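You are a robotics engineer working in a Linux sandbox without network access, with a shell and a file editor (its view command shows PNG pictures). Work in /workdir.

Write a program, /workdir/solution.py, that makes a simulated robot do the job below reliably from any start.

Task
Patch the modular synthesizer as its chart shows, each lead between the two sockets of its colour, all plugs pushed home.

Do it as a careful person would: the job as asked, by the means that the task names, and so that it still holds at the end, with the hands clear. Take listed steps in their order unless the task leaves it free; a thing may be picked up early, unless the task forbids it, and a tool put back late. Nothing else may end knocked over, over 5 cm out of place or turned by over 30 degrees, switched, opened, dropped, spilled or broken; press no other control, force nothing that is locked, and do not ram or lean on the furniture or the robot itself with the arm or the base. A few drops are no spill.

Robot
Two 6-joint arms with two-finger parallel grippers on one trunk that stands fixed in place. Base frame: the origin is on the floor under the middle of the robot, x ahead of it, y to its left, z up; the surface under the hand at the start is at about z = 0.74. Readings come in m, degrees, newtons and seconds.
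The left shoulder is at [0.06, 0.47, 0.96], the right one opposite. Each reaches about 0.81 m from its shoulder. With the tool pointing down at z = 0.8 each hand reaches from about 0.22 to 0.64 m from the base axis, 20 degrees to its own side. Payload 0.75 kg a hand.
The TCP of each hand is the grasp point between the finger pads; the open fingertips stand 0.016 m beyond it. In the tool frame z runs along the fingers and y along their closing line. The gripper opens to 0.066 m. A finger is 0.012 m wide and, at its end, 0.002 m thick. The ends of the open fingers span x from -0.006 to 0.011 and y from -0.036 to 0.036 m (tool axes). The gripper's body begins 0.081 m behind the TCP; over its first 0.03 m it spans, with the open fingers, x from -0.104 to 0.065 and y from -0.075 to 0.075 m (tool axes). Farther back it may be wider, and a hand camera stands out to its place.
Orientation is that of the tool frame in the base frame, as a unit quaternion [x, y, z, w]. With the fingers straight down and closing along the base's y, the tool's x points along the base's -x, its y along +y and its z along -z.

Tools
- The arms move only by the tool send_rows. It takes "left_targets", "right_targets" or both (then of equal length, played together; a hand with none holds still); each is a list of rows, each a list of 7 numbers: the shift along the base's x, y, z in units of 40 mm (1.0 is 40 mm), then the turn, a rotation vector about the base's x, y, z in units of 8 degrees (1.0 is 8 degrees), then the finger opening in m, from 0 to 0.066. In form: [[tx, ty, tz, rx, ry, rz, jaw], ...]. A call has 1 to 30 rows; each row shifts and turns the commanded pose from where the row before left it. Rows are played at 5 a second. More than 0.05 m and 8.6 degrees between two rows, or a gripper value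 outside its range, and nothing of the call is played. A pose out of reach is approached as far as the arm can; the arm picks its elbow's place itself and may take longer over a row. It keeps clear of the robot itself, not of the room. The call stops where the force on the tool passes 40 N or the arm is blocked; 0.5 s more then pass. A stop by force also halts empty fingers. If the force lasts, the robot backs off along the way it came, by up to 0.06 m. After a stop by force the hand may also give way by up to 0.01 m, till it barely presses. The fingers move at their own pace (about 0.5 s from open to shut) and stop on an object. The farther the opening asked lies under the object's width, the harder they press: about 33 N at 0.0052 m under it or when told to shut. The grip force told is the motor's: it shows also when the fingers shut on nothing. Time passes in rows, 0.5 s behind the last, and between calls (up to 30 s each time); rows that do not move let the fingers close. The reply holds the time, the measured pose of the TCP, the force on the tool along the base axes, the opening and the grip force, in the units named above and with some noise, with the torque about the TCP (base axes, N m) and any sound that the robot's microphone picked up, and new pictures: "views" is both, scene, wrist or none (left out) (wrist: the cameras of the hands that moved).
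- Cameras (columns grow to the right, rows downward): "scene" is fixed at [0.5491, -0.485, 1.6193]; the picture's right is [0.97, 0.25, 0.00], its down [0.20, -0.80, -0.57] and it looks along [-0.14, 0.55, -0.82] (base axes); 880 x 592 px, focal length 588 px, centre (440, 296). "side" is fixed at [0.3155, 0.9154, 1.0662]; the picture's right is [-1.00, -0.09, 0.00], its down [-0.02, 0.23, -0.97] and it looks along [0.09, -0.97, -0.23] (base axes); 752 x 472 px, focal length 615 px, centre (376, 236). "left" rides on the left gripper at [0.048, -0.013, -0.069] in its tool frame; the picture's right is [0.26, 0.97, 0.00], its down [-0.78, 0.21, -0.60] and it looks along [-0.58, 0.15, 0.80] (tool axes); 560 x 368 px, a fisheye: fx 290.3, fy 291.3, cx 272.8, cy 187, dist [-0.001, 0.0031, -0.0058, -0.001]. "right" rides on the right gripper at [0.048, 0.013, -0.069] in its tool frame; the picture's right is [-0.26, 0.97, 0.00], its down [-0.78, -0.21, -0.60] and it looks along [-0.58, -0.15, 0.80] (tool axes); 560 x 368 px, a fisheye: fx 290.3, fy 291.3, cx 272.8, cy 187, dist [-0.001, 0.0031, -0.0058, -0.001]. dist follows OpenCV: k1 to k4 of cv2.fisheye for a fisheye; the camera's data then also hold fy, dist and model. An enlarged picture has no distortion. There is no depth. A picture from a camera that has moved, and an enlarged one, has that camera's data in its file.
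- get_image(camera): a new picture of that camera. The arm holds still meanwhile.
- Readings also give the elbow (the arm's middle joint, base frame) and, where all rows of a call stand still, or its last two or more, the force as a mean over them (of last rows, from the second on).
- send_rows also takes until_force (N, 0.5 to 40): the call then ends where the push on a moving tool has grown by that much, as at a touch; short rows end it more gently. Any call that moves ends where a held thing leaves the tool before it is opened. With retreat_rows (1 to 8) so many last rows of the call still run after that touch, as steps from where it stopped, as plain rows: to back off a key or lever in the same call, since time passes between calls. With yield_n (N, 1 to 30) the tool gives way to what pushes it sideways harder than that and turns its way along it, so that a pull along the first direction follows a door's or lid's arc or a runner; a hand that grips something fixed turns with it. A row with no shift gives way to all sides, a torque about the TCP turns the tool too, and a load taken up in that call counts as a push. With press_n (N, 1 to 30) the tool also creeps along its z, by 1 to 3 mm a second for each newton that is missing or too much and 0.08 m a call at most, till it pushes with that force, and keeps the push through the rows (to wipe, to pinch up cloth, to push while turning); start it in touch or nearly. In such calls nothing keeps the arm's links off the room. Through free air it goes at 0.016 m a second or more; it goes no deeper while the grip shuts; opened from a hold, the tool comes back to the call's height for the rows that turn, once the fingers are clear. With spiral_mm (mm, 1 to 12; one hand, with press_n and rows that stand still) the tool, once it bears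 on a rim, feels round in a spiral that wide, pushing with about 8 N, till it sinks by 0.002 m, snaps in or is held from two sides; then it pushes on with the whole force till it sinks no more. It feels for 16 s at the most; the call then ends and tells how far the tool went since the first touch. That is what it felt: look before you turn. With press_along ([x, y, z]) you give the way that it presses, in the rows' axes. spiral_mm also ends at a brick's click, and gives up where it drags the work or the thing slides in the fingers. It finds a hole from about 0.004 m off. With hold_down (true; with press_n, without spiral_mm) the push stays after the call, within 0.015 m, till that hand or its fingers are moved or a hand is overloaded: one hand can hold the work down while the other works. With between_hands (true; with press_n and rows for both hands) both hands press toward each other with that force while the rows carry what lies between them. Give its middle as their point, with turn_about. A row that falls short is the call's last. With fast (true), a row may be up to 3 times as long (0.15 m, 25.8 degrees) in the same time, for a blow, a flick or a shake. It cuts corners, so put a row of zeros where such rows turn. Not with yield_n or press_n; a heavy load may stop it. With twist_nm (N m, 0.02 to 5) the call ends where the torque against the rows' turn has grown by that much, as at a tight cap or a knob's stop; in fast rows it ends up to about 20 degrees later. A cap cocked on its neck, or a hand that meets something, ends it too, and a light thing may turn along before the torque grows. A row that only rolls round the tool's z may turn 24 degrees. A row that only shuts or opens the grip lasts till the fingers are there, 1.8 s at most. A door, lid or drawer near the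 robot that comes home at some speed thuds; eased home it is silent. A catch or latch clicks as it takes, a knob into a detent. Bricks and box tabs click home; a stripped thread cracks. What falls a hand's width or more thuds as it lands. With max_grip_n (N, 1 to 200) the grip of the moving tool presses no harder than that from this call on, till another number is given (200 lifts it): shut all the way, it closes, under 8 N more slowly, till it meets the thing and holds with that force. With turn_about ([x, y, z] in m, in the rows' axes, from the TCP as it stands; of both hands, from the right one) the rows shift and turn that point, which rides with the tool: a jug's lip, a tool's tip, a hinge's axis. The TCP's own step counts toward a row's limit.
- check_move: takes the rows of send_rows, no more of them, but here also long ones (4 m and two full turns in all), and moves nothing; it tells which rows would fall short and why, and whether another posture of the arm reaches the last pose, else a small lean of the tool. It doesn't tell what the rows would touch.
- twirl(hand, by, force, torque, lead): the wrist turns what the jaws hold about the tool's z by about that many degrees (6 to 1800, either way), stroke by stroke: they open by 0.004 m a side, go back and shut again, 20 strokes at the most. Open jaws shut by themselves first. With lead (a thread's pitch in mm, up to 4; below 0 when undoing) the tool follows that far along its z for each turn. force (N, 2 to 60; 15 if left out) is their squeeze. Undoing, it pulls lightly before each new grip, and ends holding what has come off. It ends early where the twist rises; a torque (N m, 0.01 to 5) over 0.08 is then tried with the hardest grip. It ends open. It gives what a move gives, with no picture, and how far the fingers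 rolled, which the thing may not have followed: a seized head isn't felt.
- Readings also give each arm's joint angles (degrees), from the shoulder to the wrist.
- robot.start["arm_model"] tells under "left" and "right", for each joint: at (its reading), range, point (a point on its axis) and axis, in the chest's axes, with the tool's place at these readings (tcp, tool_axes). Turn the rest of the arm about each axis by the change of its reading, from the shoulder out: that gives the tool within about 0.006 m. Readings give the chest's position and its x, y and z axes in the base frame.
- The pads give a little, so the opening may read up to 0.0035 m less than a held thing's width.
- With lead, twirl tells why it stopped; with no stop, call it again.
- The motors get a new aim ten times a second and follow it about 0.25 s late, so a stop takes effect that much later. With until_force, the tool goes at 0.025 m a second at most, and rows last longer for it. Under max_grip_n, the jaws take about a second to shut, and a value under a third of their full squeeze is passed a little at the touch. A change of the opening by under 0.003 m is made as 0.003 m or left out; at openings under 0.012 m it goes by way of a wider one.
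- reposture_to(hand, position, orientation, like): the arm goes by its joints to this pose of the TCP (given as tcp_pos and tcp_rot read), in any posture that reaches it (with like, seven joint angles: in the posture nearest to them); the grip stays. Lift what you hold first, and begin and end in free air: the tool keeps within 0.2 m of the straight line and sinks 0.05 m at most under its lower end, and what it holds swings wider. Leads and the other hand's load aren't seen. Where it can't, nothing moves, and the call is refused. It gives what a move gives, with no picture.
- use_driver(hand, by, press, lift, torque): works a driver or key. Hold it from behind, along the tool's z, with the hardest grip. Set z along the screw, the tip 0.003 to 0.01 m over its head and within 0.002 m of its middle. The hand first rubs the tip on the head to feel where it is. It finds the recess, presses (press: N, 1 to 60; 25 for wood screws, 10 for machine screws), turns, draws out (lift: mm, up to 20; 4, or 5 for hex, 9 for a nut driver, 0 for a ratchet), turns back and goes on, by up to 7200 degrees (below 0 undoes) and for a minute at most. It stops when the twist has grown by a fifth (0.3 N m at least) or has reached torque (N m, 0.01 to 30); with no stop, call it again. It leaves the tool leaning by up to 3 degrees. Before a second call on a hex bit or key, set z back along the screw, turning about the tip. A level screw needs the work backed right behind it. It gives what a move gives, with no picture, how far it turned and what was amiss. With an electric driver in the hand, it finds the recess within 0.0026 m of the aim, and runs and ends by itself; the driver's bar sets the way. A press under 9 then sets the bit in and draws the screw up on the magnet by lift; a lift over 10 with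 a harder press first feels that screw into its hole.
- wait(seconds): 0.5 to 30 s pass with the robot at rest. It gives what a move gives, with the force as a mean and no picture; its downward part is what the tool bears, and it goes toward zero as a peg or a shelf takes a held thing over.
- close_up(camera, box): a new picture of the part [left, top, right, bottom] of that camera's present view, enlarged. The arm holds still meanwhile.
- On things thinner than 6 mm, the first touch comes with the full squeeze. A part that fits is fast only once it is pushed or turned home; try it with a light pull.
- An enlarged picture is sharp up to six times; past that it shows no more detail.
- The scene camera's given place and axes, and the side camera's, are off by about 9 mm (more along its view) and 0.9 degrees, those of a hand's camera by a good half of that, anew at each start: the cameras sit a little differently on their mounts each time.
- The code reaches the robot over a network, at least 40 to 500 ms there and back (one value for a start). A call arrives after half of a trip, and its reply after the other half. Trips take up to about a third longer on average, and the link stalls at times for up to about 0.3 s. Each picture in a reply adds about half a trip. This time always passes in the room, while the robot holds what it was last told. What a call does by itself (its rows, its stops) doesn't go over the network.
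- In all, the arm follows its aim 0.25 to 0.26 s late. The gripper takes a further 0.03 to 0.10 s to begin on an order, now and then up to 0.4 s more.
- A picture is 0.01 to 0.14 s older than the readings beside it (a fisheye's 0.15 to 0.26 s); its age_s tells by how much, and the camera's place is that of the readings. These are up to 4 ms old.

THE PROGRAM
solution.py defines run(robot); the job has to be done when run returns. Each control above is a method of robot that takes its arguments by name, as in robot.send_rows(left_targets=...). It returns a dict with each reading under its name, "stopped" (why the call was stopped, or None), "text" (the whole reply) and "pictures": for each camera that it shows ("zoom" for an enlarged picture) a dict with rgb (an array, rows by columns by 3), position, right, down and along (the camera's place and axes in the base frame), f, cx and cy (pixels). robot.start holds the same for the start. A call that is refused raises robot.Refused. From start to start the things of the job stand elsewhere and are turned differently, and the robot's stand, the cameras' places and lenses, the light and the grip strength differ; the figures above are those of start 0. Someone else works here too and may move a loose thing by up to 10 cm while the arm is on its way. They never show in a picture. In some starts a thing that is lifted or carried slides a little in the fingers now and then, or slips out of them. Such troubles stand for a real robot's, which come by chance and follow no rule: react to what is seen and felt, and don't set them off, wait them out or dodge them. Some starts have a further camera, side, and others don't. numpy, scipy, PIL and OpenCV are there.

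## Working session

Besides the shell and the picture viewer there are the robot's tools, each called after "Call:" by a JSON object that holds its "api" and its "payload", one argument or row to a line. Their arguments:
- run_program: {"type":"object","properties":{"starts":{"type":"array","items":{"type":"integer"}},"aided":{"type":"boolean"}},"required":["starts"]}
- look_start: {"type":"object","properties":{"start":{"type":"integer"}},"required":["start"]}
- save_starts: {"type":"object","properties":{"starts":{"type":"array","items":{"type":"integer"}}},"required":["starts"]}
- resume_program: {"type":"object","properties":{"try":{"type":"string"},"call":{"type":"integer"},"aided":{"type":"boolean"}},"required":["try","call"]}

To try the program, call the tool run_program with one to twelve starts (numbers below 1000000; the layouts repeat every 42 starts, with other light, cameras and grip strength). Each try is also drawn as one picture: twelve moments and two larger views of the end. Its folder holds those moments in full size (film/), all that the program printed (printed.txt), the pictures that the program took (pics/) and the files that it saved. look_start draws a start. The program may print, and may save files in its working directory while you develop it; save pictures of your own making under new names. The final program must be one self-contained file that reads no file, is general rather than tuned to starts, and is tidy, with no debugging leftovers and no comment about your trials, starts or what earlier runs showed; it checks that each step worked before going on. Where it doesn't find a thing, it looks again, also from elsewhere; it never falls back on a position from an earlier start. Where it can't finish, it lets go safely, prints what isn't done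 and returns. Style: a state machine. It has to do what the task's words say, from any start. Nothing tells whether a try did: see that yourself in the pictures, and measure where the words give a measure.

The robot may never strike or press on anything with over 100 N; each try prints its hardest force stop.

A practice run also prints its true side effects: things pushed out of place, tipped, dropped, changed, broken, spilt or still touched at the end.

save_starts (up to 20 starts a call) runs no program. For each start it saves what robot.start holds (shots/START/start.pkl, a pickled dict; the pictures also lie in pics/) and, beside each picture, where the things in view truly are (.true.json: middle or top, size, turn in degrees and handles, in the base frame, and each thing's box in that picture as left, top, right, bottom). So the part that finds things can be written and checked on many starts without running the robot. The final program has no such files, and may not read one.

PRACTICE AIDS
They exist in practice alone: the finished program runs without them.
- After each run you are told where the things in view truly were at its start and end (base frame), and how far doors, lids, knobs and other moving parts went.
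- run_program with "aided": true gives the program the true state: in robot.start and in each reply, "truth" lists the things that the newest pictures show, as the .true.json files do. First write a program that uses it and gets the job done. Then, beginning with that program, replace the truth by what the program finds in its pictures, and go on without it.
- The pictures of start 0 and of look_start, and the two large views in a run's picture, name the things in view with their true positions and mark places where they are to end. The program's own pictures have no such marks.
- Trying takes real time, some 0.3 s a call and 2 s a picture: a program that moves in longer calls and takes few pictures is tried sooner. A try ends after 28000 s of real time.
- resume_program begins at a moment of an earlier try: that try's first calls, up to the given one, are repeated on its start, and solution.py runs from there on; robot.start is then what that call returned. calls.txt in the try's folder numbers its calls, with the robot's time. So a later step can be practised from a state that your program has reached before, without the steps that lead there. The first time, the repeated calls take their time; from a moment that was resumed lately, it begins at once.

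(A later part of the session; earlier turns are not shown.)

```bash
cd /workdir; cat src/k_job.py
```

```text
LEAD_PATIENCE, JOB_PATIENCE = 16, 45  # setbacks after which a lead, or the whole job, is given up
AIM_SHIFTS = vec(-5, -12, 2, -5, -18, 9, -12, 2) / 10000  # tries at a hole, along the view, where sight is least sure


class Job(Worker):
    """The state machine: each state is a method that does one step and returns the next state.

    One hand, the helper, holds a lead up by the pin of one plug. The other, the inserter, catches the hanging
    plug by its barrel and pushes it home, then takes the second plug from the helper and pushes that home.
    """

    def __init__(self, robot):
        super().__init__(robot)
        self.refusal = robot.Refused
        self.surveyed = False
        self.leads = []
        self.unchecked = False  # whether the plugs need a look, for a hand may have pulled at a cord
        self.heard, self.proud, self.pressed = set(), set(), []  # sockets whose plugs snapped, are not home, were pushed again
        self.setbacks = 0

    def run(self, state=None):
        state = state or self.calibrate
        while state:
            try:
                state = self.step(state)
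            except (Setback, self.refusal) as setback:
                print(f"{state.__name__}: {setback}")
                self.unchecked |= isinstance(setback, Blocked)
                state = self.recover

    def step(self, state):
        return state()

    def open_sockets(self, lead=None):
        return [socket for socket in (lead or self.lead).sockets if socket not in self.room.seated]

    def to_press(self):
        return [socket for socket in sorted(self.proud) if self.pressed.count(socket) < 2]

    def calibrate(self):
        """Find where each hand's camera truly sits, from its view of its own fingertips."""
        self.park(*self.hands)
        for hand in self.hands:
            views = []
            for opening in (OPEN, 0.03):
                self.rig.grip(hand, opening)
                self.rig.wait(0.5)
                views.append((self.rig.picture(hand, (110, 40, 450, 340)), hand.pose, hand.width))
            hand.lens_shift, merit = camera_offset(views)
            hand.gains = white_balance(views[0][0].rgb)
            note("lens", hand.lens_shift * 1e3, f"{merit:.2f}", hand.gains)
            self.rig.grip(hand, OPEN)
        return self.survey

    def survey(self):
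        """Look at the panel from several sides: that gives its place and the errors of the joints' readings."""
        target, views = vec(0.43, -0.04, PANEL_Z), []
        panel, count = find_rings(self.rig.overview(target, 0.3))
        note("overview", count, panel.p * 1e3)
        target[:2] = panel.p[:2] if count >= 12 else target[:2]
        for hand in self.hands[::-1]:
            wanted = len(views) + 4
            for turned, tilt, roll in ((0, 15, 0), (-45, 20, 20), (45, 20, -20), (0, 40, 0), (-25, 30, -15), (25, 30, 15), (0, 25, 0)):
                pose = plan_view(hand, target, 0.26, turned, tilt, roll)
                if pose and len(views) < wanted:
                    self.travel({hand: pose})
                    panel, count = find_rings(self.rig.picture(hand, (40, 0, 520, 280)))
                    note("view", hand.name, turned, tilt, count)
                    if count >= 9 and not views:
                        target = panel.p
                    if count >= 14:
                        views.append((hand, hand.q - hand.offsets, hand.pose.inverse() @ panel))
                        self.room.panel = solve_offsets(views, self.hands)
                        target = self.room.panel.p
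            self.park(hand)
            if len(views) < wanted - 2:
                raise Setback(f"the {hand.name} camera does not find the sockets")
        note("survey", self.room.panel.p * 1e3, heading_of(self.room.panel.R[:, 0]), *[np.degrees(h.offsets) for h in self.hands])
        self.surveyed = True
        return self.decide

    def read_chart(self):
        """Read which sockets each colour joins; a reading counts if it finds every colour on just two."""
        target = self.room.panel.p + (0.28, 0.04, 0.04)
        for (distance, part, tilt), hand in itertools.product(((0.38, 0.5, 40), (0.34, 0.2, 45), (0.42, 0.8, 50)), self.hands):
            pose = plan_view(hand, target, distance, -part * bearing(hand, target), tilt)
            if not pose:
                continue
            self.travel({hand: pose})
            camera = self.rig.picture(hand, (60, 0, 500, 300))
            self.park(hand)
            chart, merit = find_chart(camera, hand.gains, self.room.panel)
            marked = read_dots(camera, chart)
            note("chart", f"{merit:.2f}", chart.p * 1e3, marked)
            if merit > 0.3:
                self.room.chart, target = chart, chart.p
                if "unclear" not in marked and all(len(pair) == 2 for pair in marked.values()):
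                    self.leads = [Lead(colour, pair) for colour, pair in marked.items()]
                    return self.decide
        raise Setback("the chart cannot be read")

    def choose_lead(self):
        """Choose the next lead so that the patched cords will be least in the way of those that follow.

        One that was put down or dropped goes first, for it lies on top; one that cannot be picked up goes later.
        """
        leads = {lead.pair: lead for lead in self.leads if self.open_sockets(lead) and lead.setbacks < LEAD_PATIENCE}
        if not leads:
            return self.finish
        ways = plan_order(self.room, self.hands, list(leads))
        delays = {pair: 2 * lead.misses - 8 * lead.lifted + 20 * len(self.open_sockets(lead)) for pair, lead in leads.items()}
        ways.sort(key=lambda way: way[0] + delays[way[1]])
        lead = self.lead = leads[ways[0][1]]
        lead.ways = {hand: (cost, sockets) for cost, pair, hand, sockets in ways[::-1] if pair == lead.pair}
        seated = [socket for socket in lead.pair if socket in self.room.seated]
        self.planner.anchor = over_socket(self.room.panel, seated[0], 0, 0) if seated else None
        return self.pick

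    def decide(self):
        """Choose the next step from what is known and what the hands hold."""
        lead, anchor, holding = self.lead, self.planner.anchor, any(hand.hold for hand in self.hands)
        if self.setbacks >= JOB_PATIENCE:
            return self.lay_down if holding else self.finish
        if lead and lead.standing:
            return self.push_home if lead.inserter.hold or self.rig.snapped else self.regrip
        if not holding and self.room.seated and not anchor and (self.unchecked or self.to_press()):
            return self.check_plugs if self.unchecked else self.press_again
        if not holding:
            return self.survey if not self.surveyed else self.choose_lead if self.leads else self.read_chart
        if lead.setbacks >= LEAD_PATIENCE or not self.surveyed or (lead.streak >= 4 and not anchor):
            return self.lay_down
        helper = self.other(lead.inserter)
        if lead.inserter.hold and (helper.hold or anchor) and self.grip_serves():
            return self.insert
        return self.hand_back if not helper.hold else self.hand_over if anchor else self.catch

    def best_seating(self, held=None):
        """The least cost of filling the next socket with this grip or any, and the lean and the posture that go with it."""
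        anchor = self.planner.anchor
        seating = Seating(self.room, self.lead.inserter, self.open_sockets()[0], held)
        costs = seating.cost(self.room.arches(), anchor and anchor.p)
        best = np.unravel_index(costs.argmin(), costs.shape)
        return costs[best], lean_of(held) if held else LEANS[best[0]], seating.postures[0][best]

    def grip_serves(self):
        hand = self.lead.inserter
        fingertips = hand.held.local(vec(FINGER_X, 0, FINGER_TIP))
        return (hand.hold == "barrel" and 12 < lean_of(hand.held) < 50 and -0.024 < fingertips[2] < -0.0045
                and self.best_seating(hand.held)[0] < self.best_seating()[0] + 10 + 3 * self.lead.streak)

    def loose_plugs(self, sight, lead):
        """A lead's plugs with their merits: on the table, or on the panel if it may have come to lie there."""
        floors = (TABLE_Z, PANEL_Z) if lead.lifted or lead.misses > 3 else (TABLE_Z,)
        found = [entry for floor in floors for entry in sight.lying(floor + BARREL_RADIUS)]
        return [(plug, merit) for plug, merit in found if not self.room.hides(plug.p, sight.eye)
                and self.room.gap(beads(plug.p, plug.ahead(-PLUG_BACK).p, 3, 0.0)) < 0.025]

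    def find_lead(self):
        """Look for the lead's loose plugs: where they were last seen, then all round the box and on it."""
        lead, spots = self.lead, [(x, side * 0.25) for x in (-0.11, 0.02, 0.15) for side in (1, -1)]
        spots += [(-0.16, 0), (0, 0), (0.18, 0)] + [(x, side * 0.4) for x in (-0.08, 0.08) for side in (1, -1)]
        places = [self.room.panel.world(vec(x, y, TABLE_Z - PANEL_Z)) for x, y in spots]
        places = [(place, True) for place in ([] if lead.last_seen is None else [lead.last_seen]) + places]
        while places:
            place, roughly = places.pop(0)
            hand = min(self.hands, key=lambda hand: norm(place - hand.arm.shoulder))
            pose = plan_view(hand, place, 0.29, *CHANCE.uniform(-12, 12, 1) * min(lead.setbacks, 3))
            if not pose:
                continue
            hand.jaw = OPEN
            self.park(self.other(hand))
            self.travel({hand: pose})
            camera = self.rig.picture(hand, (40, 0, 520, 300))
            for other in self.leads:
                if other.last_seen is None and other is not lead:
                    other.last_seen = next((plug.p for plug, _ in self.loose_plugs(Sight(camera, hand, other.colour), other)), None)
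            sight = Sight(camera, hand, lead.colour)
            found = [(plug, merit) for plug, merit in self.loose_plugs(sight, lead) if near_any(plug.p, lead.decoys, 0.03) < 1.5][:2]
            note("lying", *[np.r_[plug.p * 1e3, heading_of(plug.z), merit * 100] for plug, merit in found])
            if found and roughly and norm(found[0][0].p - place) > 0.1:
                places.insert(0, (found[0][0].p, False))
            elif found:
                return sight, found
        lead.decoys = []
        raise Setback(f"the {lead.colour} lead is nowhere to be seen")

    def pick(self):
        """Lift the lead by one plug: the helper takes a pin, or else the inserter a barrel."""
        self.lead.misses += 1
        lead, plans, (sight, found) = self.lead, [], self.find_lead()
        for (plug, merit), hand, part in itertools.product(found, self.hands, ("pin", "barrel")):
            goal, faults, dislike = plan_pick(self.room, sight, hand, plug, part)
            inserter = hand if part == "barrel" else self.other(hand)
            dislike += 2 * faults + 5 * over(0.8 - merit) + 3 * (part == "barrel") + 4 * near_any(plug.p, lead.decoys, 0.03)
            if faults < 15:
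                plans.append((dislike + lead.ways[inserter][0], inserter, hand, part, plug, goal, faults))
        if not plans:
            lead.decoys += [plug.p for plug, _ in found]
            raise Setback(f"the {lead.colour} lead lies out of reach")
        _, lead.inserter, hand, part, plug, goal, faults = min(plans, key=lambda plan: plan[0])
        lead.sockets, lead.last_seen = lead.ways[lead.inserter][1], plug.p
        lead.decoys.append(plug.p)
        note("pick", hand.name, part, faults, "inserter", lead.inserter.name, lead.sockets)
        self.park(self.other(hand))
        hand.jaw = PICK_OPENING[part]
        self.travel({hand: goal.ahead(-0.055)})
        self.take(hand, plug, part, lambda seen: off_the_ground(following(goal, plug, seen), seen, part), (0.055, 0.02))
        lead.lifted, lead.misses, lead.streak, lead.decoys, lead.tried = True, 0, 0, [], []
        self.rig.go(hand, within_reach(hand, hand.pose.shifted(0.05 * UP)))
        if not self.planner.anchor:
            self.rig.go(hand, within_reach(hand, hand.pose.shifted(vec(over(SAFE_X - hand.pose.p[0]), 0, 0.27))), speed=0.7)
        self.inspect(hand)
        return self.decide

    def hand_back(self):
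        """The inserter holds the plug at an angle that does not serve: the helper takes it by the pin."""
        self.pass_plug(self.lead.inserter, self.other(self.lead.inserter))
        return self.decide

    def hand_over(self):
        """The inserter takes the second plug from the helper, at the lean that its socket asks for."""
        self.pass_plug(self.other(self.lead.inserter), self.lead.inserter, self.best_seating()[1])
        return self.decide

    def hang_lead(self):
        """Bring the hands to where the inserter faces the hanging plug; if it holds that plug, it lets it hang."""
        lead, catcher, holder = self.lead, self.lead.inserter, self.other(self.lead.inserter)
        (_, lean, onward), (least_lean, cant) = self.best_seating(), CATCHES[len(lead.tried) % len(CATCHES)]
        lean = max(lean, least_lean)
        hold, plug, faults = plan_catch(self.planner, holder, catcher, lean, cant, onward, lead.tried)
        note("catch", faults, hold.p * 1e3, plug.p * 1e3, heading_of(-plug.R[:, 0]), lean)
        goal = catching(plug, lean, abs(cant) * SIDE[catcher.name])
        lead.tried.append(goal.ahead(-Arm.HAND).p)
        catcher.jaw = catcher.jaw if catcher.hold else OPEN
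        self.travel({catcher: before(goal, plug, 0.1), holder: hold}, 0.6)
        if catcher.hold:
            self.rig.go(catcher, before(goal, plug, 0.025))
            catcher.hold = None
            self.rig.grip(catcher, OPEN)
            self.rig.go(catcher, before(goal, plug, 0.1))
        return plug, lean, cant

    def catch(self):
        """The inserter takes the hanging plug by its barrel, at the lean that its socket asks for."""
        hand, (expected, lean, cant) = self.lead.inserter, self.hang_lead()
        plug = self.find_hanging(hand, expected)
        side = np.sign(plug.z @ expected.R[:, 1] + 0.025 * SIDE[hand.name])  # the cord bulges to the other side
        note("side", side * np.sign(cant) * SIDE[hand.name], cant)
        aim = functools.partial(closing_on, expected, lean, side * cant)
        self.rig.go(hand, before(aim(plug), expected, 0.1), before(aim(plug), expected, 0.04))
        self.take(hand, self.watch(hand, plug), "barrel", aim)
        self.rig.go(hand, before(hand.pose, expected, 0.1))
        self.inspect(hand)
        if not self.grip_serves():
            raise Setback("the plug sits askew in the fingers")
        self.lead.tried = []
        return self.decide

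    def lay_down(self):
        """Put the lead down, to begin afresh with it or to leave it."""
        if all(hand.hold for hand in self.hands):
            with contextlib.suppress(Setback):
                self.hang_lead()
        hand, *others = sorted((hand for hand in self.hands if hand.hold), key=lambda hand: hand is self.lead.inserter)
        with contextlib.suppress(Setback):
            for other in others:
                self.let_go(other)
            self.park(self.other(hand))
            if not self.planner.anchor:
                spot = vec(0.4, self.room.panel.p[1] + 0.26 * SIDE[hand.name], TABLE_Z + 0.06)
                high = Pose(spot + 0.28 * UP, tool(bearing(hand, spot), 10))
                beyond = (spot - hanging_spot(high @ hand.held)) * (1, 1, 0) + (0.1, 0, 0)
                self.travel({hand: within_reach(hand, high.shifted(beyond))}, 0.6)
                self.rig.go(hand, Pose(spot, high.R), speed=0.6)
            drops = -np.arange(0, 0.3, 0.005)[:, None] * UP
            plug, q = hand.plug.shifted(drops), hand.arm.posture(hand.pose.shifted(drops))
            gaps = np.minimum(self.room.gap(body(hand, q)), self.room.gap(beads(plug.ahead(PIN_LENGTH).p, plug.ahead(-PLUG_BACK).p, 3, 0.007)))
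            self.rig.go(hand, hand.pose.shifted(drops[np.argmax((gaps < 0.008) | (hand.arm.strain(q, 8) > 0))]))
        self.lead.last_seen = hand.plug.p
        self.let_go(hand)
        return self.decide

    def insert(self):
        """Carry the plug to its socket, and down beside it past the other cords; the helper comes along with the other plug."""
        lead, socket, panel = self.lead, self.open_sockets()[0], self.room.panel
        hand, helper, aside = lead.inserter, self.other(lead.inserter), plan_descent(self.room, socket, len(lead.shunned))
        lead.heading, waiting, faults = plan_insertion(self.planner, hand, helper, socket, aside, lead.shunned)
        lead.shunned.append(lead.heading)
        note("insert", socket, faults, "heading", lead.heading, (waiting.p - panel.world(SOCKETS[socket])) * 1e3, "aside", aside * 1e3)
        if not helper.hold:
            self.park(helper)
        hover = over_socket(panel, socket, lead.heading, HOVER).shifted(aside)
        self.travel({hand: hover @ hand.held.inverse()} | ({helper: waiting} if helper.hold else {}), 0.8)
        self.inspect(hand)
        if not self.grip_serves():
            raise Setback("the plug has shifted in the fingers")
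        self.rig.go(hand, hover.ahead(HOVER - PIN_LENGTH - 0.018) @ hand.held.inverse())
        self.rig.snapped = False
        return self.find_hole

    def find_hole(self):
        """Lower the pin onto the socket by sight; where it lands on the rim, lift it and aim again."""
        lead, socket, panel = self.lead, self.open_sockets()[0], self.room.panel
        hand, most_rings = lead.inserter, 0

        def aim(height):
            return over_socket(panel, socket, lead.heading, PIN_LENGTH + height).shifted(aside) @ hand.held.inverse()

        for attempt, aside in enumerate(np.outer(AIM_SHIFTS, compass(lead.heading))):
            for height in (0.018, 0.01) if attempt == 0 else (0.01,):
                self.rig.go(hand, hand.pose.shifted(over(aim(0.004).p[2] - hand.pose.p[2]) * UP), aim(height))
                panel, tip, rings = self.sight_socket(hand, panel, socket)
                most_rings = max(most_rings, rings)
            if most_rings < 0.3:
                self.surveyed = bool(self.room.seated) or lead.streak == 0
                raise Setback("the socket cannot be seen")
            self.rig.go(hand, aim(0.003), aim(-0.005), speed=0.3)
            for _ in range(4):
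                above = tip[2]
                panel, tip, _ = self.sight_socket(hand, panel, socket)
                stuck = tip[2] > above - 0.001
                if norm(tip[:2]) > np.interp(-tip[2], (0.001, 0.002, 0.006, 0.012), (0.0017, 0.0035, 0.0035, 0.006)) or (stuck and tip[2] > -0.0065):
                    break
                if stuck or tip[2] < -0.011:
                    if len(lead.shunned) < 4 and self.cord_at_pin(hand):
                        raise Setback("another cord lies under the plug")
                    lead.standing, lead.streak = panel, 0
                    return self.push_home
                self.rig.go(hand, hand.pose.shifted((-0.016 - tip[2] if tip[2] < -0.003 else -0.005) * UP))
        raise Setback("the pin does not find the hole")

    def push_home(self):
        """Push the plug that stands in its socket till it is heard to snap home, and let go."""
        lead, hand, socket = self.lead, self.lead.inserter, self.open_sockets()[0]
        spot = lead.standing.world(SOCKETS[socket])
        upright = hand.pose.shifted((spot - hand.plug.ahead(-0.02).p) * (1, 1, 0))
        for force in (17, 20, 23, 26, 28, 30):
            if not self.rig.snapped and hand.plug.p[2] > spot[2] - 0.004:
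                with contextlib.suppress(Blocked):
                    self.rig.push_down(hand, upright.shifted((hand.pose.p - upright.p) * UP), force)
                note("push", force, (hand.plug.p - spot) * 1e3, int(self.rig.snapped))
        self.rig.go(hand, hand.pose)
        if self.rig.snapped:
            self.heard.add(socket)
        if socket not in self.heard and lead.streak < 4:
            self.let_go(hand, 0.03)
            raise Setback("the plug has not snapped home")
        moved = (spot - self.room.panel.world(SOCKETS[socket])) * (1, 1, 0)
        self.room.panel = self.room.panel.shifted(moved * ramp(norm(moved), 0.005, 0.009))  # the box itself may have been pushed
        self.room.seated[socket], lead.standing, lead.shunned, lead.streak = lead.colour, None, [], 0
        self.planner.anchor = over_socket(self.room.panel, socket, 0, 0) if self.open_sockets() else None
        self.unchecked |= socket not in self.heard or socket in self.proud or not any(map(self.open_sockets, self.leads))
        self.let_go(hand, 0.03)
        self.climb(hand, -0.1 * hand.pose.z)
        return self.decide

    def regrip(self):
        """Take the plug that stands in its socket by the barrel again; if a cord may hold it up, comb that out first."""
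        lead, hand = self.lead, self.lead.inserter
        guess = over_socket(lead.standing, self.open_sockets()[0], lead.heading, 0.006)
        plug, merit = self.sight(hand, guess.p, 0.05, guess.p[2] - 0.007).settle(guess, vec(0.0015, 0.0015, 0.006, 2, 2))
        note("standing", (plug.p - guess.p) * 1e3 + 6 * UP, f"{merit:.2f}")
        if merit < FAINT or lead.streak > 8:
            lead.standing = None
            raise Setback("the plug is no longer in its socket")
        goal = Pose(plug.p, tool(lead.heading)) @ grip_on("barrel", lean_of(hand.held)).inverse()
        if 0 < lead.streak < 5 and abs(plug.p[2] - guess.p[2]) < 0.004:
            self.comb(hand, vec(*plug.p[:2], guess.p[2] - 0.006), goal.R, -(-1) ** lead.streak * compass(lead.heading))
        self.take(hand, plug, "barrel", functools.partial(following, goal, plug))
        return self.push_home

    def check_plugs(self):
        """Look from both sides whether a plug stands higher than those around it; a plug snaps only the first time."""
        rises = {socket: [] for socket in self.room.seated}
        for hand in self.hands:
            hand.jaw, pose = OPEN, plan_view(hand, self.room.panel.p, 0.33, 0, 30)
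            if pose:
                self.park(self.other(hand))
                self.travel({hand: pose})
                heights = {socket: height for socket in rises if (height := self.height_of(hand, socket)) is not None}
                for socket, height in heights.items():
                    around = sorted(heights, key=lambda other: norm(SOCKETS[other] - SOCKETS[socket]))[:7]
                    rises[socket].append(height - np.quantile([heights[other] for other in around], 0.5, method="lower"))
        note("rises", *[f"{s}" + "/".join(f"{1e3 * r:.1f}" for r in seen) for s, seen in rises.items()])
        self.proud = {socket for socket, seen in rises.items() if min(seen, default=0) > 0.002 or socket not in self.heard}
        self.unchecked = False
        return self.decide

    def press_again(self):
        """Go to a plug that is not home, from the side that the cords leave free."""
        socket = self.to_press()[0]
        lead = self.lead = next(lead for lead in self.leads if socket in lead.pair)
        far_end = self.room.panel.world(SOCKETS[lead.pair[lead.pair[0] == socket]])
        self.pressed.append(socket)
        hand, lean, lead.heading = plan_press(self.room, self.hands, socket, far_end)
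        guess, hand.held = over_socket(self.room.panel, socket, lead.heading, 0.003), grip_on("barrel", lean)
        hand.jaw, goal = 0.026, guess @ hand.held.inverse()
        self.park(self.other(hand))
        self.travel({hand: within_reach(hand, goal.ahead(-0.13))})
        self.rig.go(hand, goal.ahead(-0.04))
        plug, merit = self.sight(hand, guess.p, 0.05, PANEL_Z - 0.002).find(guess, 0.01, 0.01, 5)
        note("press", socket, hand.name, lead.heading, (plug.p - guess.p) * 1e3, f"{merit:.2f}")
        if merit < GLIMPSED:
            raise Setback("the plug cannot be seen in its socket")
        del self.room.seated[socket]
        lead.inserter, lead.standing, lead.streak, self.rig.snapped = hand, self.room.panel.shifted(plug.p - guess.p), 0, False
        return self.regrip

    def recover(self):
        """Draw back from whatever went wrong, and start again from what the hands hold."""
        self.setbacks += 1
        if self.setbacks > JOB_PATIENCE + 3:
            return self.finish
        if self.lead:
            self.lead.setbacks += 1
            self.lead.streak += 1
        for hand in self.hands:
            with contextlib.suppress(Setback, self.refusal):
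                if not hand.hold and hand.jaw < OPEN:
                    self.let_go(hand, 0.03)
                if hand.pose.p[2] < PANEL_Z + HOVER and not (self.lead and self.lead.standing and hand is self.lead.inserter):
                    self.climb(hand, min(PANEL_Z + HOVER + 0.02 - hand.pose.p[2], 0.07) * UP)
        return self.decide

    def finish(self):
        """Take the hands away, and tell what is not done."""
        for hand in self.hands * 2:
            with contextlib.suppress(Setback, self.refusal):
                if hand.hold:
                    self.let_go(hand)
                self.park(hand)
        undone = [] if self.leads else ["the chart is not read"]
        undone += [f"the {lead.colour} lead is not patched" for lead in self.leads if self.open_sockets(lead)]
        undone += [f"a {colour} plug is not home" for socket, colour in self.room.seated.items() if socket in self.proud]
        print("Not done: " + "; ".join(undone) if undone else "All leads are patched.")
```

```bash
cd /workdir; cat src/c_motion.py; cat /tmp/old?.txt | sort -k5,5n
```

```text
OPEN = 0.066


class Setback(Exception):
    """A step did not work; the state machine looks again and recovers."""


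class Blocked(Setback):
    """Something has held a moving hand back."""


class Hand:
    """One arm with its readings, the slack in its joints and the plug that it holds."""

    DEAD_BAND = np.radians([0.17, 0.76, 0.42, 0.18, 0.2, 0.2])
    BREAKAWAY = np.radians([0.09, 0.13, 0.14, 0.22, 0.25, 0.25])
    STIFFNESS = vec(65, 255, 385, 80, 130, 35)

    def __init__(self, start, name):
        self.name, self.arm = name, Arm(start, name)
        self.offsets, self.slack, self.lens_shift = np.zeros(6), np.zeros(6), np.zeros(3)
        self.gains = np.ones(3, np.float32)
        self.jaw = OPEN
        self.hold, self.held = None, None
        self.read(start)
        self.fisheye = Camera(start["pictures"][name])
        self.mount = self.pose.inverse() @ self.fisheye.pose

    def read(self, reply):
        self.width = reply[self.name + "_width"]
        self.force = np.array(reply[self.name + "_contact_force"])
        self.locate(Pose(reply[self.name + "_tcp_pos"], Rotation.from_quat(reply[self.name + "_tcp_rot"]).as_matrix()))

    def locate(self, told):
        """Take the tool's pose as the motors tell it, and correct it by the joints' offsets."""
        self.q = self.arm.posture(told) + self.offsets
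        self.pose = self.arm.forward(self.q)

    @property
    def eye(self):
        return self.pose @ self.mount.shifted(self.lens_shift)

    @property
    def plug(self):
        return self.pose @ self.held

    def rows(self, path):
        """Rows that lead along the joint path; they cross each joint's dead band where it reverses."""
        slacks, slack = [self.slack], np.zeros(6)
        for change in np.diff([self.q, *path], axis=0):
            slack = np.clip(slack + change / self.BREAKAWAY, -1, 1)
            slacks.append(slack)
        return self.steps(np.array([self.q, *path]) + np.array(slacks) * self.DEAD_BAND), slack

    def steps(self, aims):
        """Rows that take the motors' aim from each of these postures to the next."""
        poses = self.arm.forward(aims - self.offsets)
        turns = rotvec_of(poses.R[1:] @ np.swapaxes(poses.R[:-1], 1, 2))
        return np.c_[np.diff(poses.p, axis=0) / 0.04, np.degrees(turns) / 8, np.full(len(turns), self.jaw)]

    def still(self, count):
        return [[0] * 6 + [self.jaw]] * count

    def note_slack(self, before, goal, slack):
        """Work out where in its dead band each joint has come to rest."""
        moved = self.q - before
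        left_over = slack + (goal - self.q) / self.DEAD_BAND
        if np.abs(moved).max() > math.radians(8):
            self.slack = slack
        else:
            trust = np.where(np.abs(moved) > self.BREAKAWAY, 0.55, 0.2)
            self.slack = left_over + trust * (np.clip(moved / self.BREAKAWAY, -1, 1) - left_over)


def eased(count):
    """Parts of a way for so many rows, with a gentle start and end."""
    t = np.arange(1, count + 1) / count
    return t if count < 4 else t - 0.8 * np.sin(math.tau * t) / math.tau


def straight(hand, goals):
    """The joint route on which the tool goes straight to each of the goals in turn."""
    poses = [hand.pose]
    for goal in goals:
        distance, angle = poses[-1].gap(goal)
        poses += [poses[-1].toward(goal, part) for part in np.linspace(0, 1, 2 + int(max(distance / 0.015, angle / 4)))[1:]]
    route = np.array([hand.arm.posture(pose) for pose in poses])
    strain = hand.arm.strain(route, margin=3)
    if strain.max() > strain[0] + 0.5 or np.abs(np.diff(route, axis=0)).max() > 0.8:
        raise Setback(f"the {hand.name} hand cannot reach its aim")
    return route


class Rig:
    """Both arms and their cameras."""

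    def __init__(self, robot):
        self.robot = robot
        self.hands = [Hand(robot.start, name) for name in HANDS]
        self.scene = Camera(robot.start["pictures"]["scene"])
        self.snapped = False  # whether a plug was heard to snap home

    def listen(self, reply):
        self.snapped |= "snap" in str(reply.get("heard"))

    def take(self, reply):
        """Take in the readings of a reply."""
        self.listen(reply)
        for hand in self.hands:
            hand.read(reply)
        for hand in self.hands:
            if hand.hold and hand.width < 0.0025:
                hand.hold = None
                raise Setback(f"the plug slipped out of the {hand.name} hand")

    def send(self, rows):
        """Play rows for one or both hands."""
        reply = self.robot.send_rows(**{hand.name + "_targets": targets for hand, targets in rows.items()})
        if reply["stopped"]:
            for hand in rows:
                hand.slack = np.zeros(6)
        self.take(reply)
        if reply["stopped"]:
            raise Blocked(reply["stopped"].split(" (the readings")[0])

    def wait(self, seconds):
        self.take(self.robot.wait(seconds=seconds))

    def play(self, paths):
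        """Go along joint paths of equal length, and let the arms come to rest."""
        plans = {hand: (hand.q, *hand.rows(path)) for hand, path in paths.items()}
        longest = np.max([np.maximum(length(rows[:, :3]) / 1.24, length(rows[:, 3:6]) / 1.07)
                          for _, rows, _ in plans.values()], axis=0)
        pieces = np.ceil(longest + 1e-9).astype(int)
        targets = {}
        for hand, (_, rows, _) in plans.items():
            rows[:, :6] /= pieces[:, None]
            targets[hand] = np.repeat(rows, pieces, axis=0).tolist() + hand.still(2)
        for first in range(0, pieces.sum() + 2, 30):
            self.send({hand: rows[first:first + 30] for hand, rows in targets.items()})
        for hand, (before, _, slack) in plans.items():
            hand.note_slack(before, paths[hand][-1], slack)

    def follow(self, routes, speed=1.0):
        """Go along joint routes of equal length in step with each other, at an eased pace."""
        needs = []
        for hand, route in routes.items():
            poses = hand.arm.forward(route)
            gaps = np.array([poses[i].gap(poses[i + 1]) for i in range(len(route) - 1)]) / (0.024, 4.4)
            needs += [*gaps.T, np.degrees(np.abs(np.diff(route, axis=0)).max(1)) / 7]
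        marks = np.r_[0, np.cumsum(np.max(needs, axis=0) + 1e-6)] / speed
        legs = math.ceil(marks[-1] / 26)
        for leg in range(legs):
            parts = (leg + eased(math.ceil(marks[-1] / legs))) / legs
            self.play({hand: np.array([np.interp(parts * marks[-1], marks, joint) for joint in route.T]).T for hand, route in routes.items()})

    def go(self, hand, *goals, speed=1.0):
        """Move one tool straight to each pose in turn."""
        self.follow({hand: straight(hand, goals)}, speed)

    def grip(self, hand, opening, rows=1):
        hand.jaw = opening
        self.send({hand: hand.still(rows)})

    def push_down(self, hand, pose, force):
        """Push the held plug down from a pose, with a sway so that it does not jam.

        Each joint aims beyond the pose by what the force bends it.
        """
        torques = hand.arm.torques(hand.q, hand.plug.p, -force * UP)
        outward = (pose.p - hand.arm.shoulder) * (1, 1, 0)
        reach = 0.005 - 0.002 * ramp(norm(outward), 0.57, 0.63)  # a stretched arm is stiffer
        sway = reach * np.sin(np.linspace(0, math.tau, 13))[:, None] * unit(outward)
        aims = hand.arm.posture(pose.shifted(sway)) + torques / hand.STIFFNESS + 0.8 * np.clip(2 * torques, -1, 1) * hand.DEAD_BAND
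        onset = np.linspace(hand.q + hand.slack * hand.DEAD_BAND, aims[0], 3, endpoint=False)
        self.send({hand: hand.steps(np.vstack([onset, aims])).tolist() + hand.still(2)})
        hand.slack = (aims[-1] - hand.q) / hand.DEAD_BAND

    def overview(self, point, radius):
        """An enlarged picture from the scene camera of what lies within a radius of a point."""
        size = vec(*self.scene.rgb.shape[1::-1])
        middle, half = np.clip(self.scene.project(point), 0, size), self.scene.focal[0] * radius / norm(point - self.scene.pose.p)
        return self.close_up("scene", [*np.maximum(middle - half, 0), *np.minimum(middle + half, size)])

    def close_up(self, camera, box):
        reply = self.robot.close_up(camera=camera, box=[int(edge) for edge in box])
        self.listen(reply)
        return Camera(reply["pictures"]["zoom"])

    def picture(self, hand, box):
        """An enlarged picture of a part of the hand's view, with the camera at its corrected place."""
        camera = self.close_up(hand.name, box)
        hand.locate(camera.pose @ hand.mount.inverse())
        camera.pose = hand.eye
        return camera

    def look(self, hand, point, radius):
        """An enlarged picture of what lies within a radius of a point."""
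        hand.fisheye.pose = hand.eye
        height, width = hand.fisheye.rgb.shape[:2]
        half = np.clip(hand.fisheye.focal[0] * math.atan2(radius, norm(point - hand.eye.p)), 45, 200)
        u, v = np.clip(hand.fisheye.project(point), 10, (width - 10, height - 10))
        return self.picture(hand, [max(u - half, 0), max(v - half, 0), min(u + half, width), min(v + half, height)])
044_start64 white  right was -999 now  144 | pass  0.0 route  0.0 (1.8) ins  0.0 route  9.5 (2.9) slack  11 low  18 at [380 163 927] 7s
044_start66 white  right was -999 now -131 | pass  0.0 route  0.0 (2.3) ins  0.0 route  9.3 (3.7) slack  10 low  15 at [396 194 984] 7s
039_start60 white  right was -153 now  -44 | pass  0.0 route  0.0 (1.8) ins  0.0 route  8.1 (3.9) slack  10 low  17 at [379 132 898] 6s
044_start70 orange right was -127 now  999 | pass  0.0 route  0.0 (2.7) ins  0.0 route  0.0 (2.0) slack  20 low  48 at [207 66.8 923] 5s
044_start68 blue   right was -114 now  999 | pass  0.0 route  0.0 (2.2) ins  0.0 route  0.0 (2.2) slack  25 low  25 at [223 -71.5 1016] 6s
039_start58 blue   left  was -111 now  999 | pass  0.0 route  0.0 (2.1) ins  0.0 route  0.0 (2.0) slack  32 low  26 at [276 -91.8 934] 6s
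044_start69 white  left  was -111 now    8 | pass  0.0 route  0.0 (1.7) ins  0.0 route  0.0 (1.9) slack  21 low 999 at [462 25.3 950] 4s
044_start68 white  right was -108 now  140 | pass  0.0 route  0.0 (1.9) ins  0.0 route  3.6 (3.7) slack  12 low  21 at [416 142 923] 5s
039_start54 purple left  was -106 now  -42 | pass  0.0 route  0.0 (1.5) ins  0.0 route  0.0 (1.7) slack  50 low  48 at [343 -33.6 910] 5s
039_start62 white  left  was -106 now  -70 | pass  0.0 route  0.0 (2.4) ins  0.0 route  0.0 (2.2) slack  25 low 999 at [447 13.2 1035] 4s
044_start66 purple left  was -106 now  -77 | pass  0.0 route  0.0 (1.6) ins  0.0 route  0.0 (1.7) slack  35 low 999 at [296 -59.2 922] 3s
044_start65 yellow left  was  -97 now  -70 | pass  0.0 route  0.0 (2.7) ins  0.0 route  0.0 (2.4) slack  22 low  26 at [423 105 1021] 5s
044_start67 red    left  was  -95 now  -32 | pass  0.0 route  0.0 (1.5) ins  0.0 route  0.0 (2.0) slack  38 low  19 at [250 65.0 927] 6s
044_start71 white  right was  -90 now  137 | pass  0.0 route  0.0 (2.5) ins  0.0 route  7.9 (3.1) slack  12 low  20 at [393 159 952] 6s
039_start51 white  left  was  -84 now  -94 | pass  0.0 route  0.0 (2.3) ins  0.0 route  0.0 (2.1) slack  20 low 999 at [402 73.5 1035] 3s
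044_start65 white  left  was  -83 now  -48 | pass  0.0 route  0.0 (2.1) ins  0.0 route  0.0 (1.8) slack  47 low 999 at [431 34.8 995] 3s
039_start52 white  left  was  -80 now  -92 | pass  0.0 route  0.0 (2.3) ins  0.0 route  0.0 (2.0) slack  43 low 999 at [429 25.7 976] 4s
039_start56 white  left  was  -80 now -102 | pass  0.0 route  0.0 (2.3) ins  0.0 route  0.0 (2.3) slack  23 low 999 at [497 68.5 1046] 3s
039_start58 red    left  was  -79 now  999 | pass  0.0 route  0.5 (1.4) ins  0.0 route  0.0 (1.9) slack  27 low  20 at [340 115 955] 3s
044_start87 red    left  was  -79 now  -33 | pass  0.0 route  0.0 (1.8) ins  0.0 route  0.0 (2.0) slack  63 low  23 at [264 -35.2 927] 3s
044_start70 white  left  was  -65 now  -29 | pass  0.0 route  0.5 (2.3) ins  0.0 route  0.0 (2.2) slack  33 low 999 at [449 54.6 1048] 2s
044_start71 purple left  was  -64 now -123 | pass  0.0 route  1.2 (1.6) ins  0.0 route  0.8 (1.8) slack  38 low 999 at [339 -114 900] 1s
044_start85 yellow right was  -62 now  999 | pass  0.0 route  0.0 (2.5) ins  0.0 route  0.0 (2.1) slack  13 low  24 at [237 172 989] 5s
039_start59 purple left  was  -61 now  -25 | pass  0.0 route  0.0 (1.5) ins  0.0 route  0.0 (1.7) slack  31 low  48 at [336 20.5 898] 5s
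044_start86 yellow left  was  -61 now  -62 | pass  0.0 route  0.0 (2.5) ins  0.0 route  2.3 (2.3) slack  43 low  24 at [440 86.4 1038] 4s
044_start84 red    left  was  -46 now  -29 | pass  0.0 route  0.0 (2.8) ins  0.0 route  0.0 (2.8) slack  27 low  19 at [519 115 1043] 6s
044_start67 yellow left  was  -30 now  -13 | pass  0.0 route  0.0 (1.6) ins  0.0 route  3.0 (1.6) slack  44 low  26 at [175 6.3 945] 4s
039_start56 orange left  was  -19 now   96 | pass  0.0 route  0.0 (2.7) ins  0.0 route  0.0 (1.3) slack  32 low  17 at [234 -144 965] 5s
044_start68 red    left  was    2 now   -6 | pass  0.0 route  0.0 (2.3) ins  0.0 route  0.0 (2.3) slack  19 low  24 at [437 53.0 1006] 5s
039_start55 purple right was   16 now   23 | pass  0.0 route  0.0 (3.1) ins  0.0 route  1.1 (2.9) slack  12 low  15 at [560 13.1 1036] 5s
039_start57 red    left  was   23 now  -14 | pass  0.0 route  1.0 (1.3) ins  0.0 route  0.0 (2.0) slack  26 low  20 at [347 116 940] 3s
039_start52 pink   right was   36 now   76 | pass  0.0 route  0.0 (1.6) ins  0.0 route  0.0 (2.2) slack  27 low  23 at [573 -19.1 1025] 5s
039_start55 orange left  was   55 now  -77 | pass  0.0 route  0.0 (2.0) ins  0.0 route  0.0 (2.3) slack  26 low  18 at [420 66.0 1013] 5s
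039_start57 orange right was   65 now   90 | pass  0.1 route  0.0 (2.0) ins  0.0 route  0.0 (2.3) slack  13 low  21 at [451 94.5 1039] 5s
039_start54 orange right was   75 now   89 | pass  0.0 route  0.0 (2.3) ins  0.0 route  0.0 (1.6) slack  12 low  20 at [327 50.1 993] 5s
044_start85 blue   left  was   81 now   -5 | pass  0.0 route  0.0 (2.8) ins  0.0 route  1.0 (2.2) slack  10 low  20 at [131 -188 953] 6s
044_start84 pink   right was   86 now  -31 | pass  0.0 route  0.0 (2.8) ins  0.0 route  0.0 (1.7) slack  28 low  23 at [258 -115 926] 5s
044_start87 orange right was   96 now   39 | pass  0.0 route  0.0 (2.0) ins  0.0 route  0.0 (2.5) slack  28 low  21 at [466 90.9 1028] 5s
039_start62 purple right was  123 now  140 | pass  0.0 route  0.9 (2.6) ins  0.0 route  0.0 (3.7) slack  15 low  16 at [196 16.6 907] 5s
039_start53 blue   left  was  999 now  109 | pass  0.0 route  0.0 (1.6) ins  0.0 route  0.0 (2.4) slack  21 low  28 at [210 -119 966] 5s
039_start56 blue   left  was  999 now  999 | pass  0.0 route  0.0 (2.4) ins  0.0 route  0.0 (1.9) slack  23 low  28 at [208 -9.1 922] 6s
039_start59 orange left  was  999 now   83 | pass  0.0 route  0.0 (1.2) ins  0.0 route  0.0 (1.7) slack  18 low  16 at [321 -233 896] 3s
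039_start61 orange left  was  999 now  108 | pass  0.0 route  0.0 (2.6) ins  0.0 route  0.0 (2.6) slack  11 low  16 at [386 28.3 1040] 5s
044_start67 white  left  was  999 now  999 | pass  0.0 route  2.1 (2.5) ins  0.0 route  0.0 (2.4) slack  21 low 999 at [442 59.6 978] 2s
044_start70 blue   left  was  999 now   66 | pass  0.0 route  0.0 (1.8) ins  0.0 route  0.0 (2.6) slack  14 low  23 at [238 -156 948] 6s
044_start86 blue   left  was  999 now  999 | pass  0.0 route  0.0 (2.9) ins  0.0 route  0.0 (2.5) slack  12 low  25 at [260 -159 976] 6s
```

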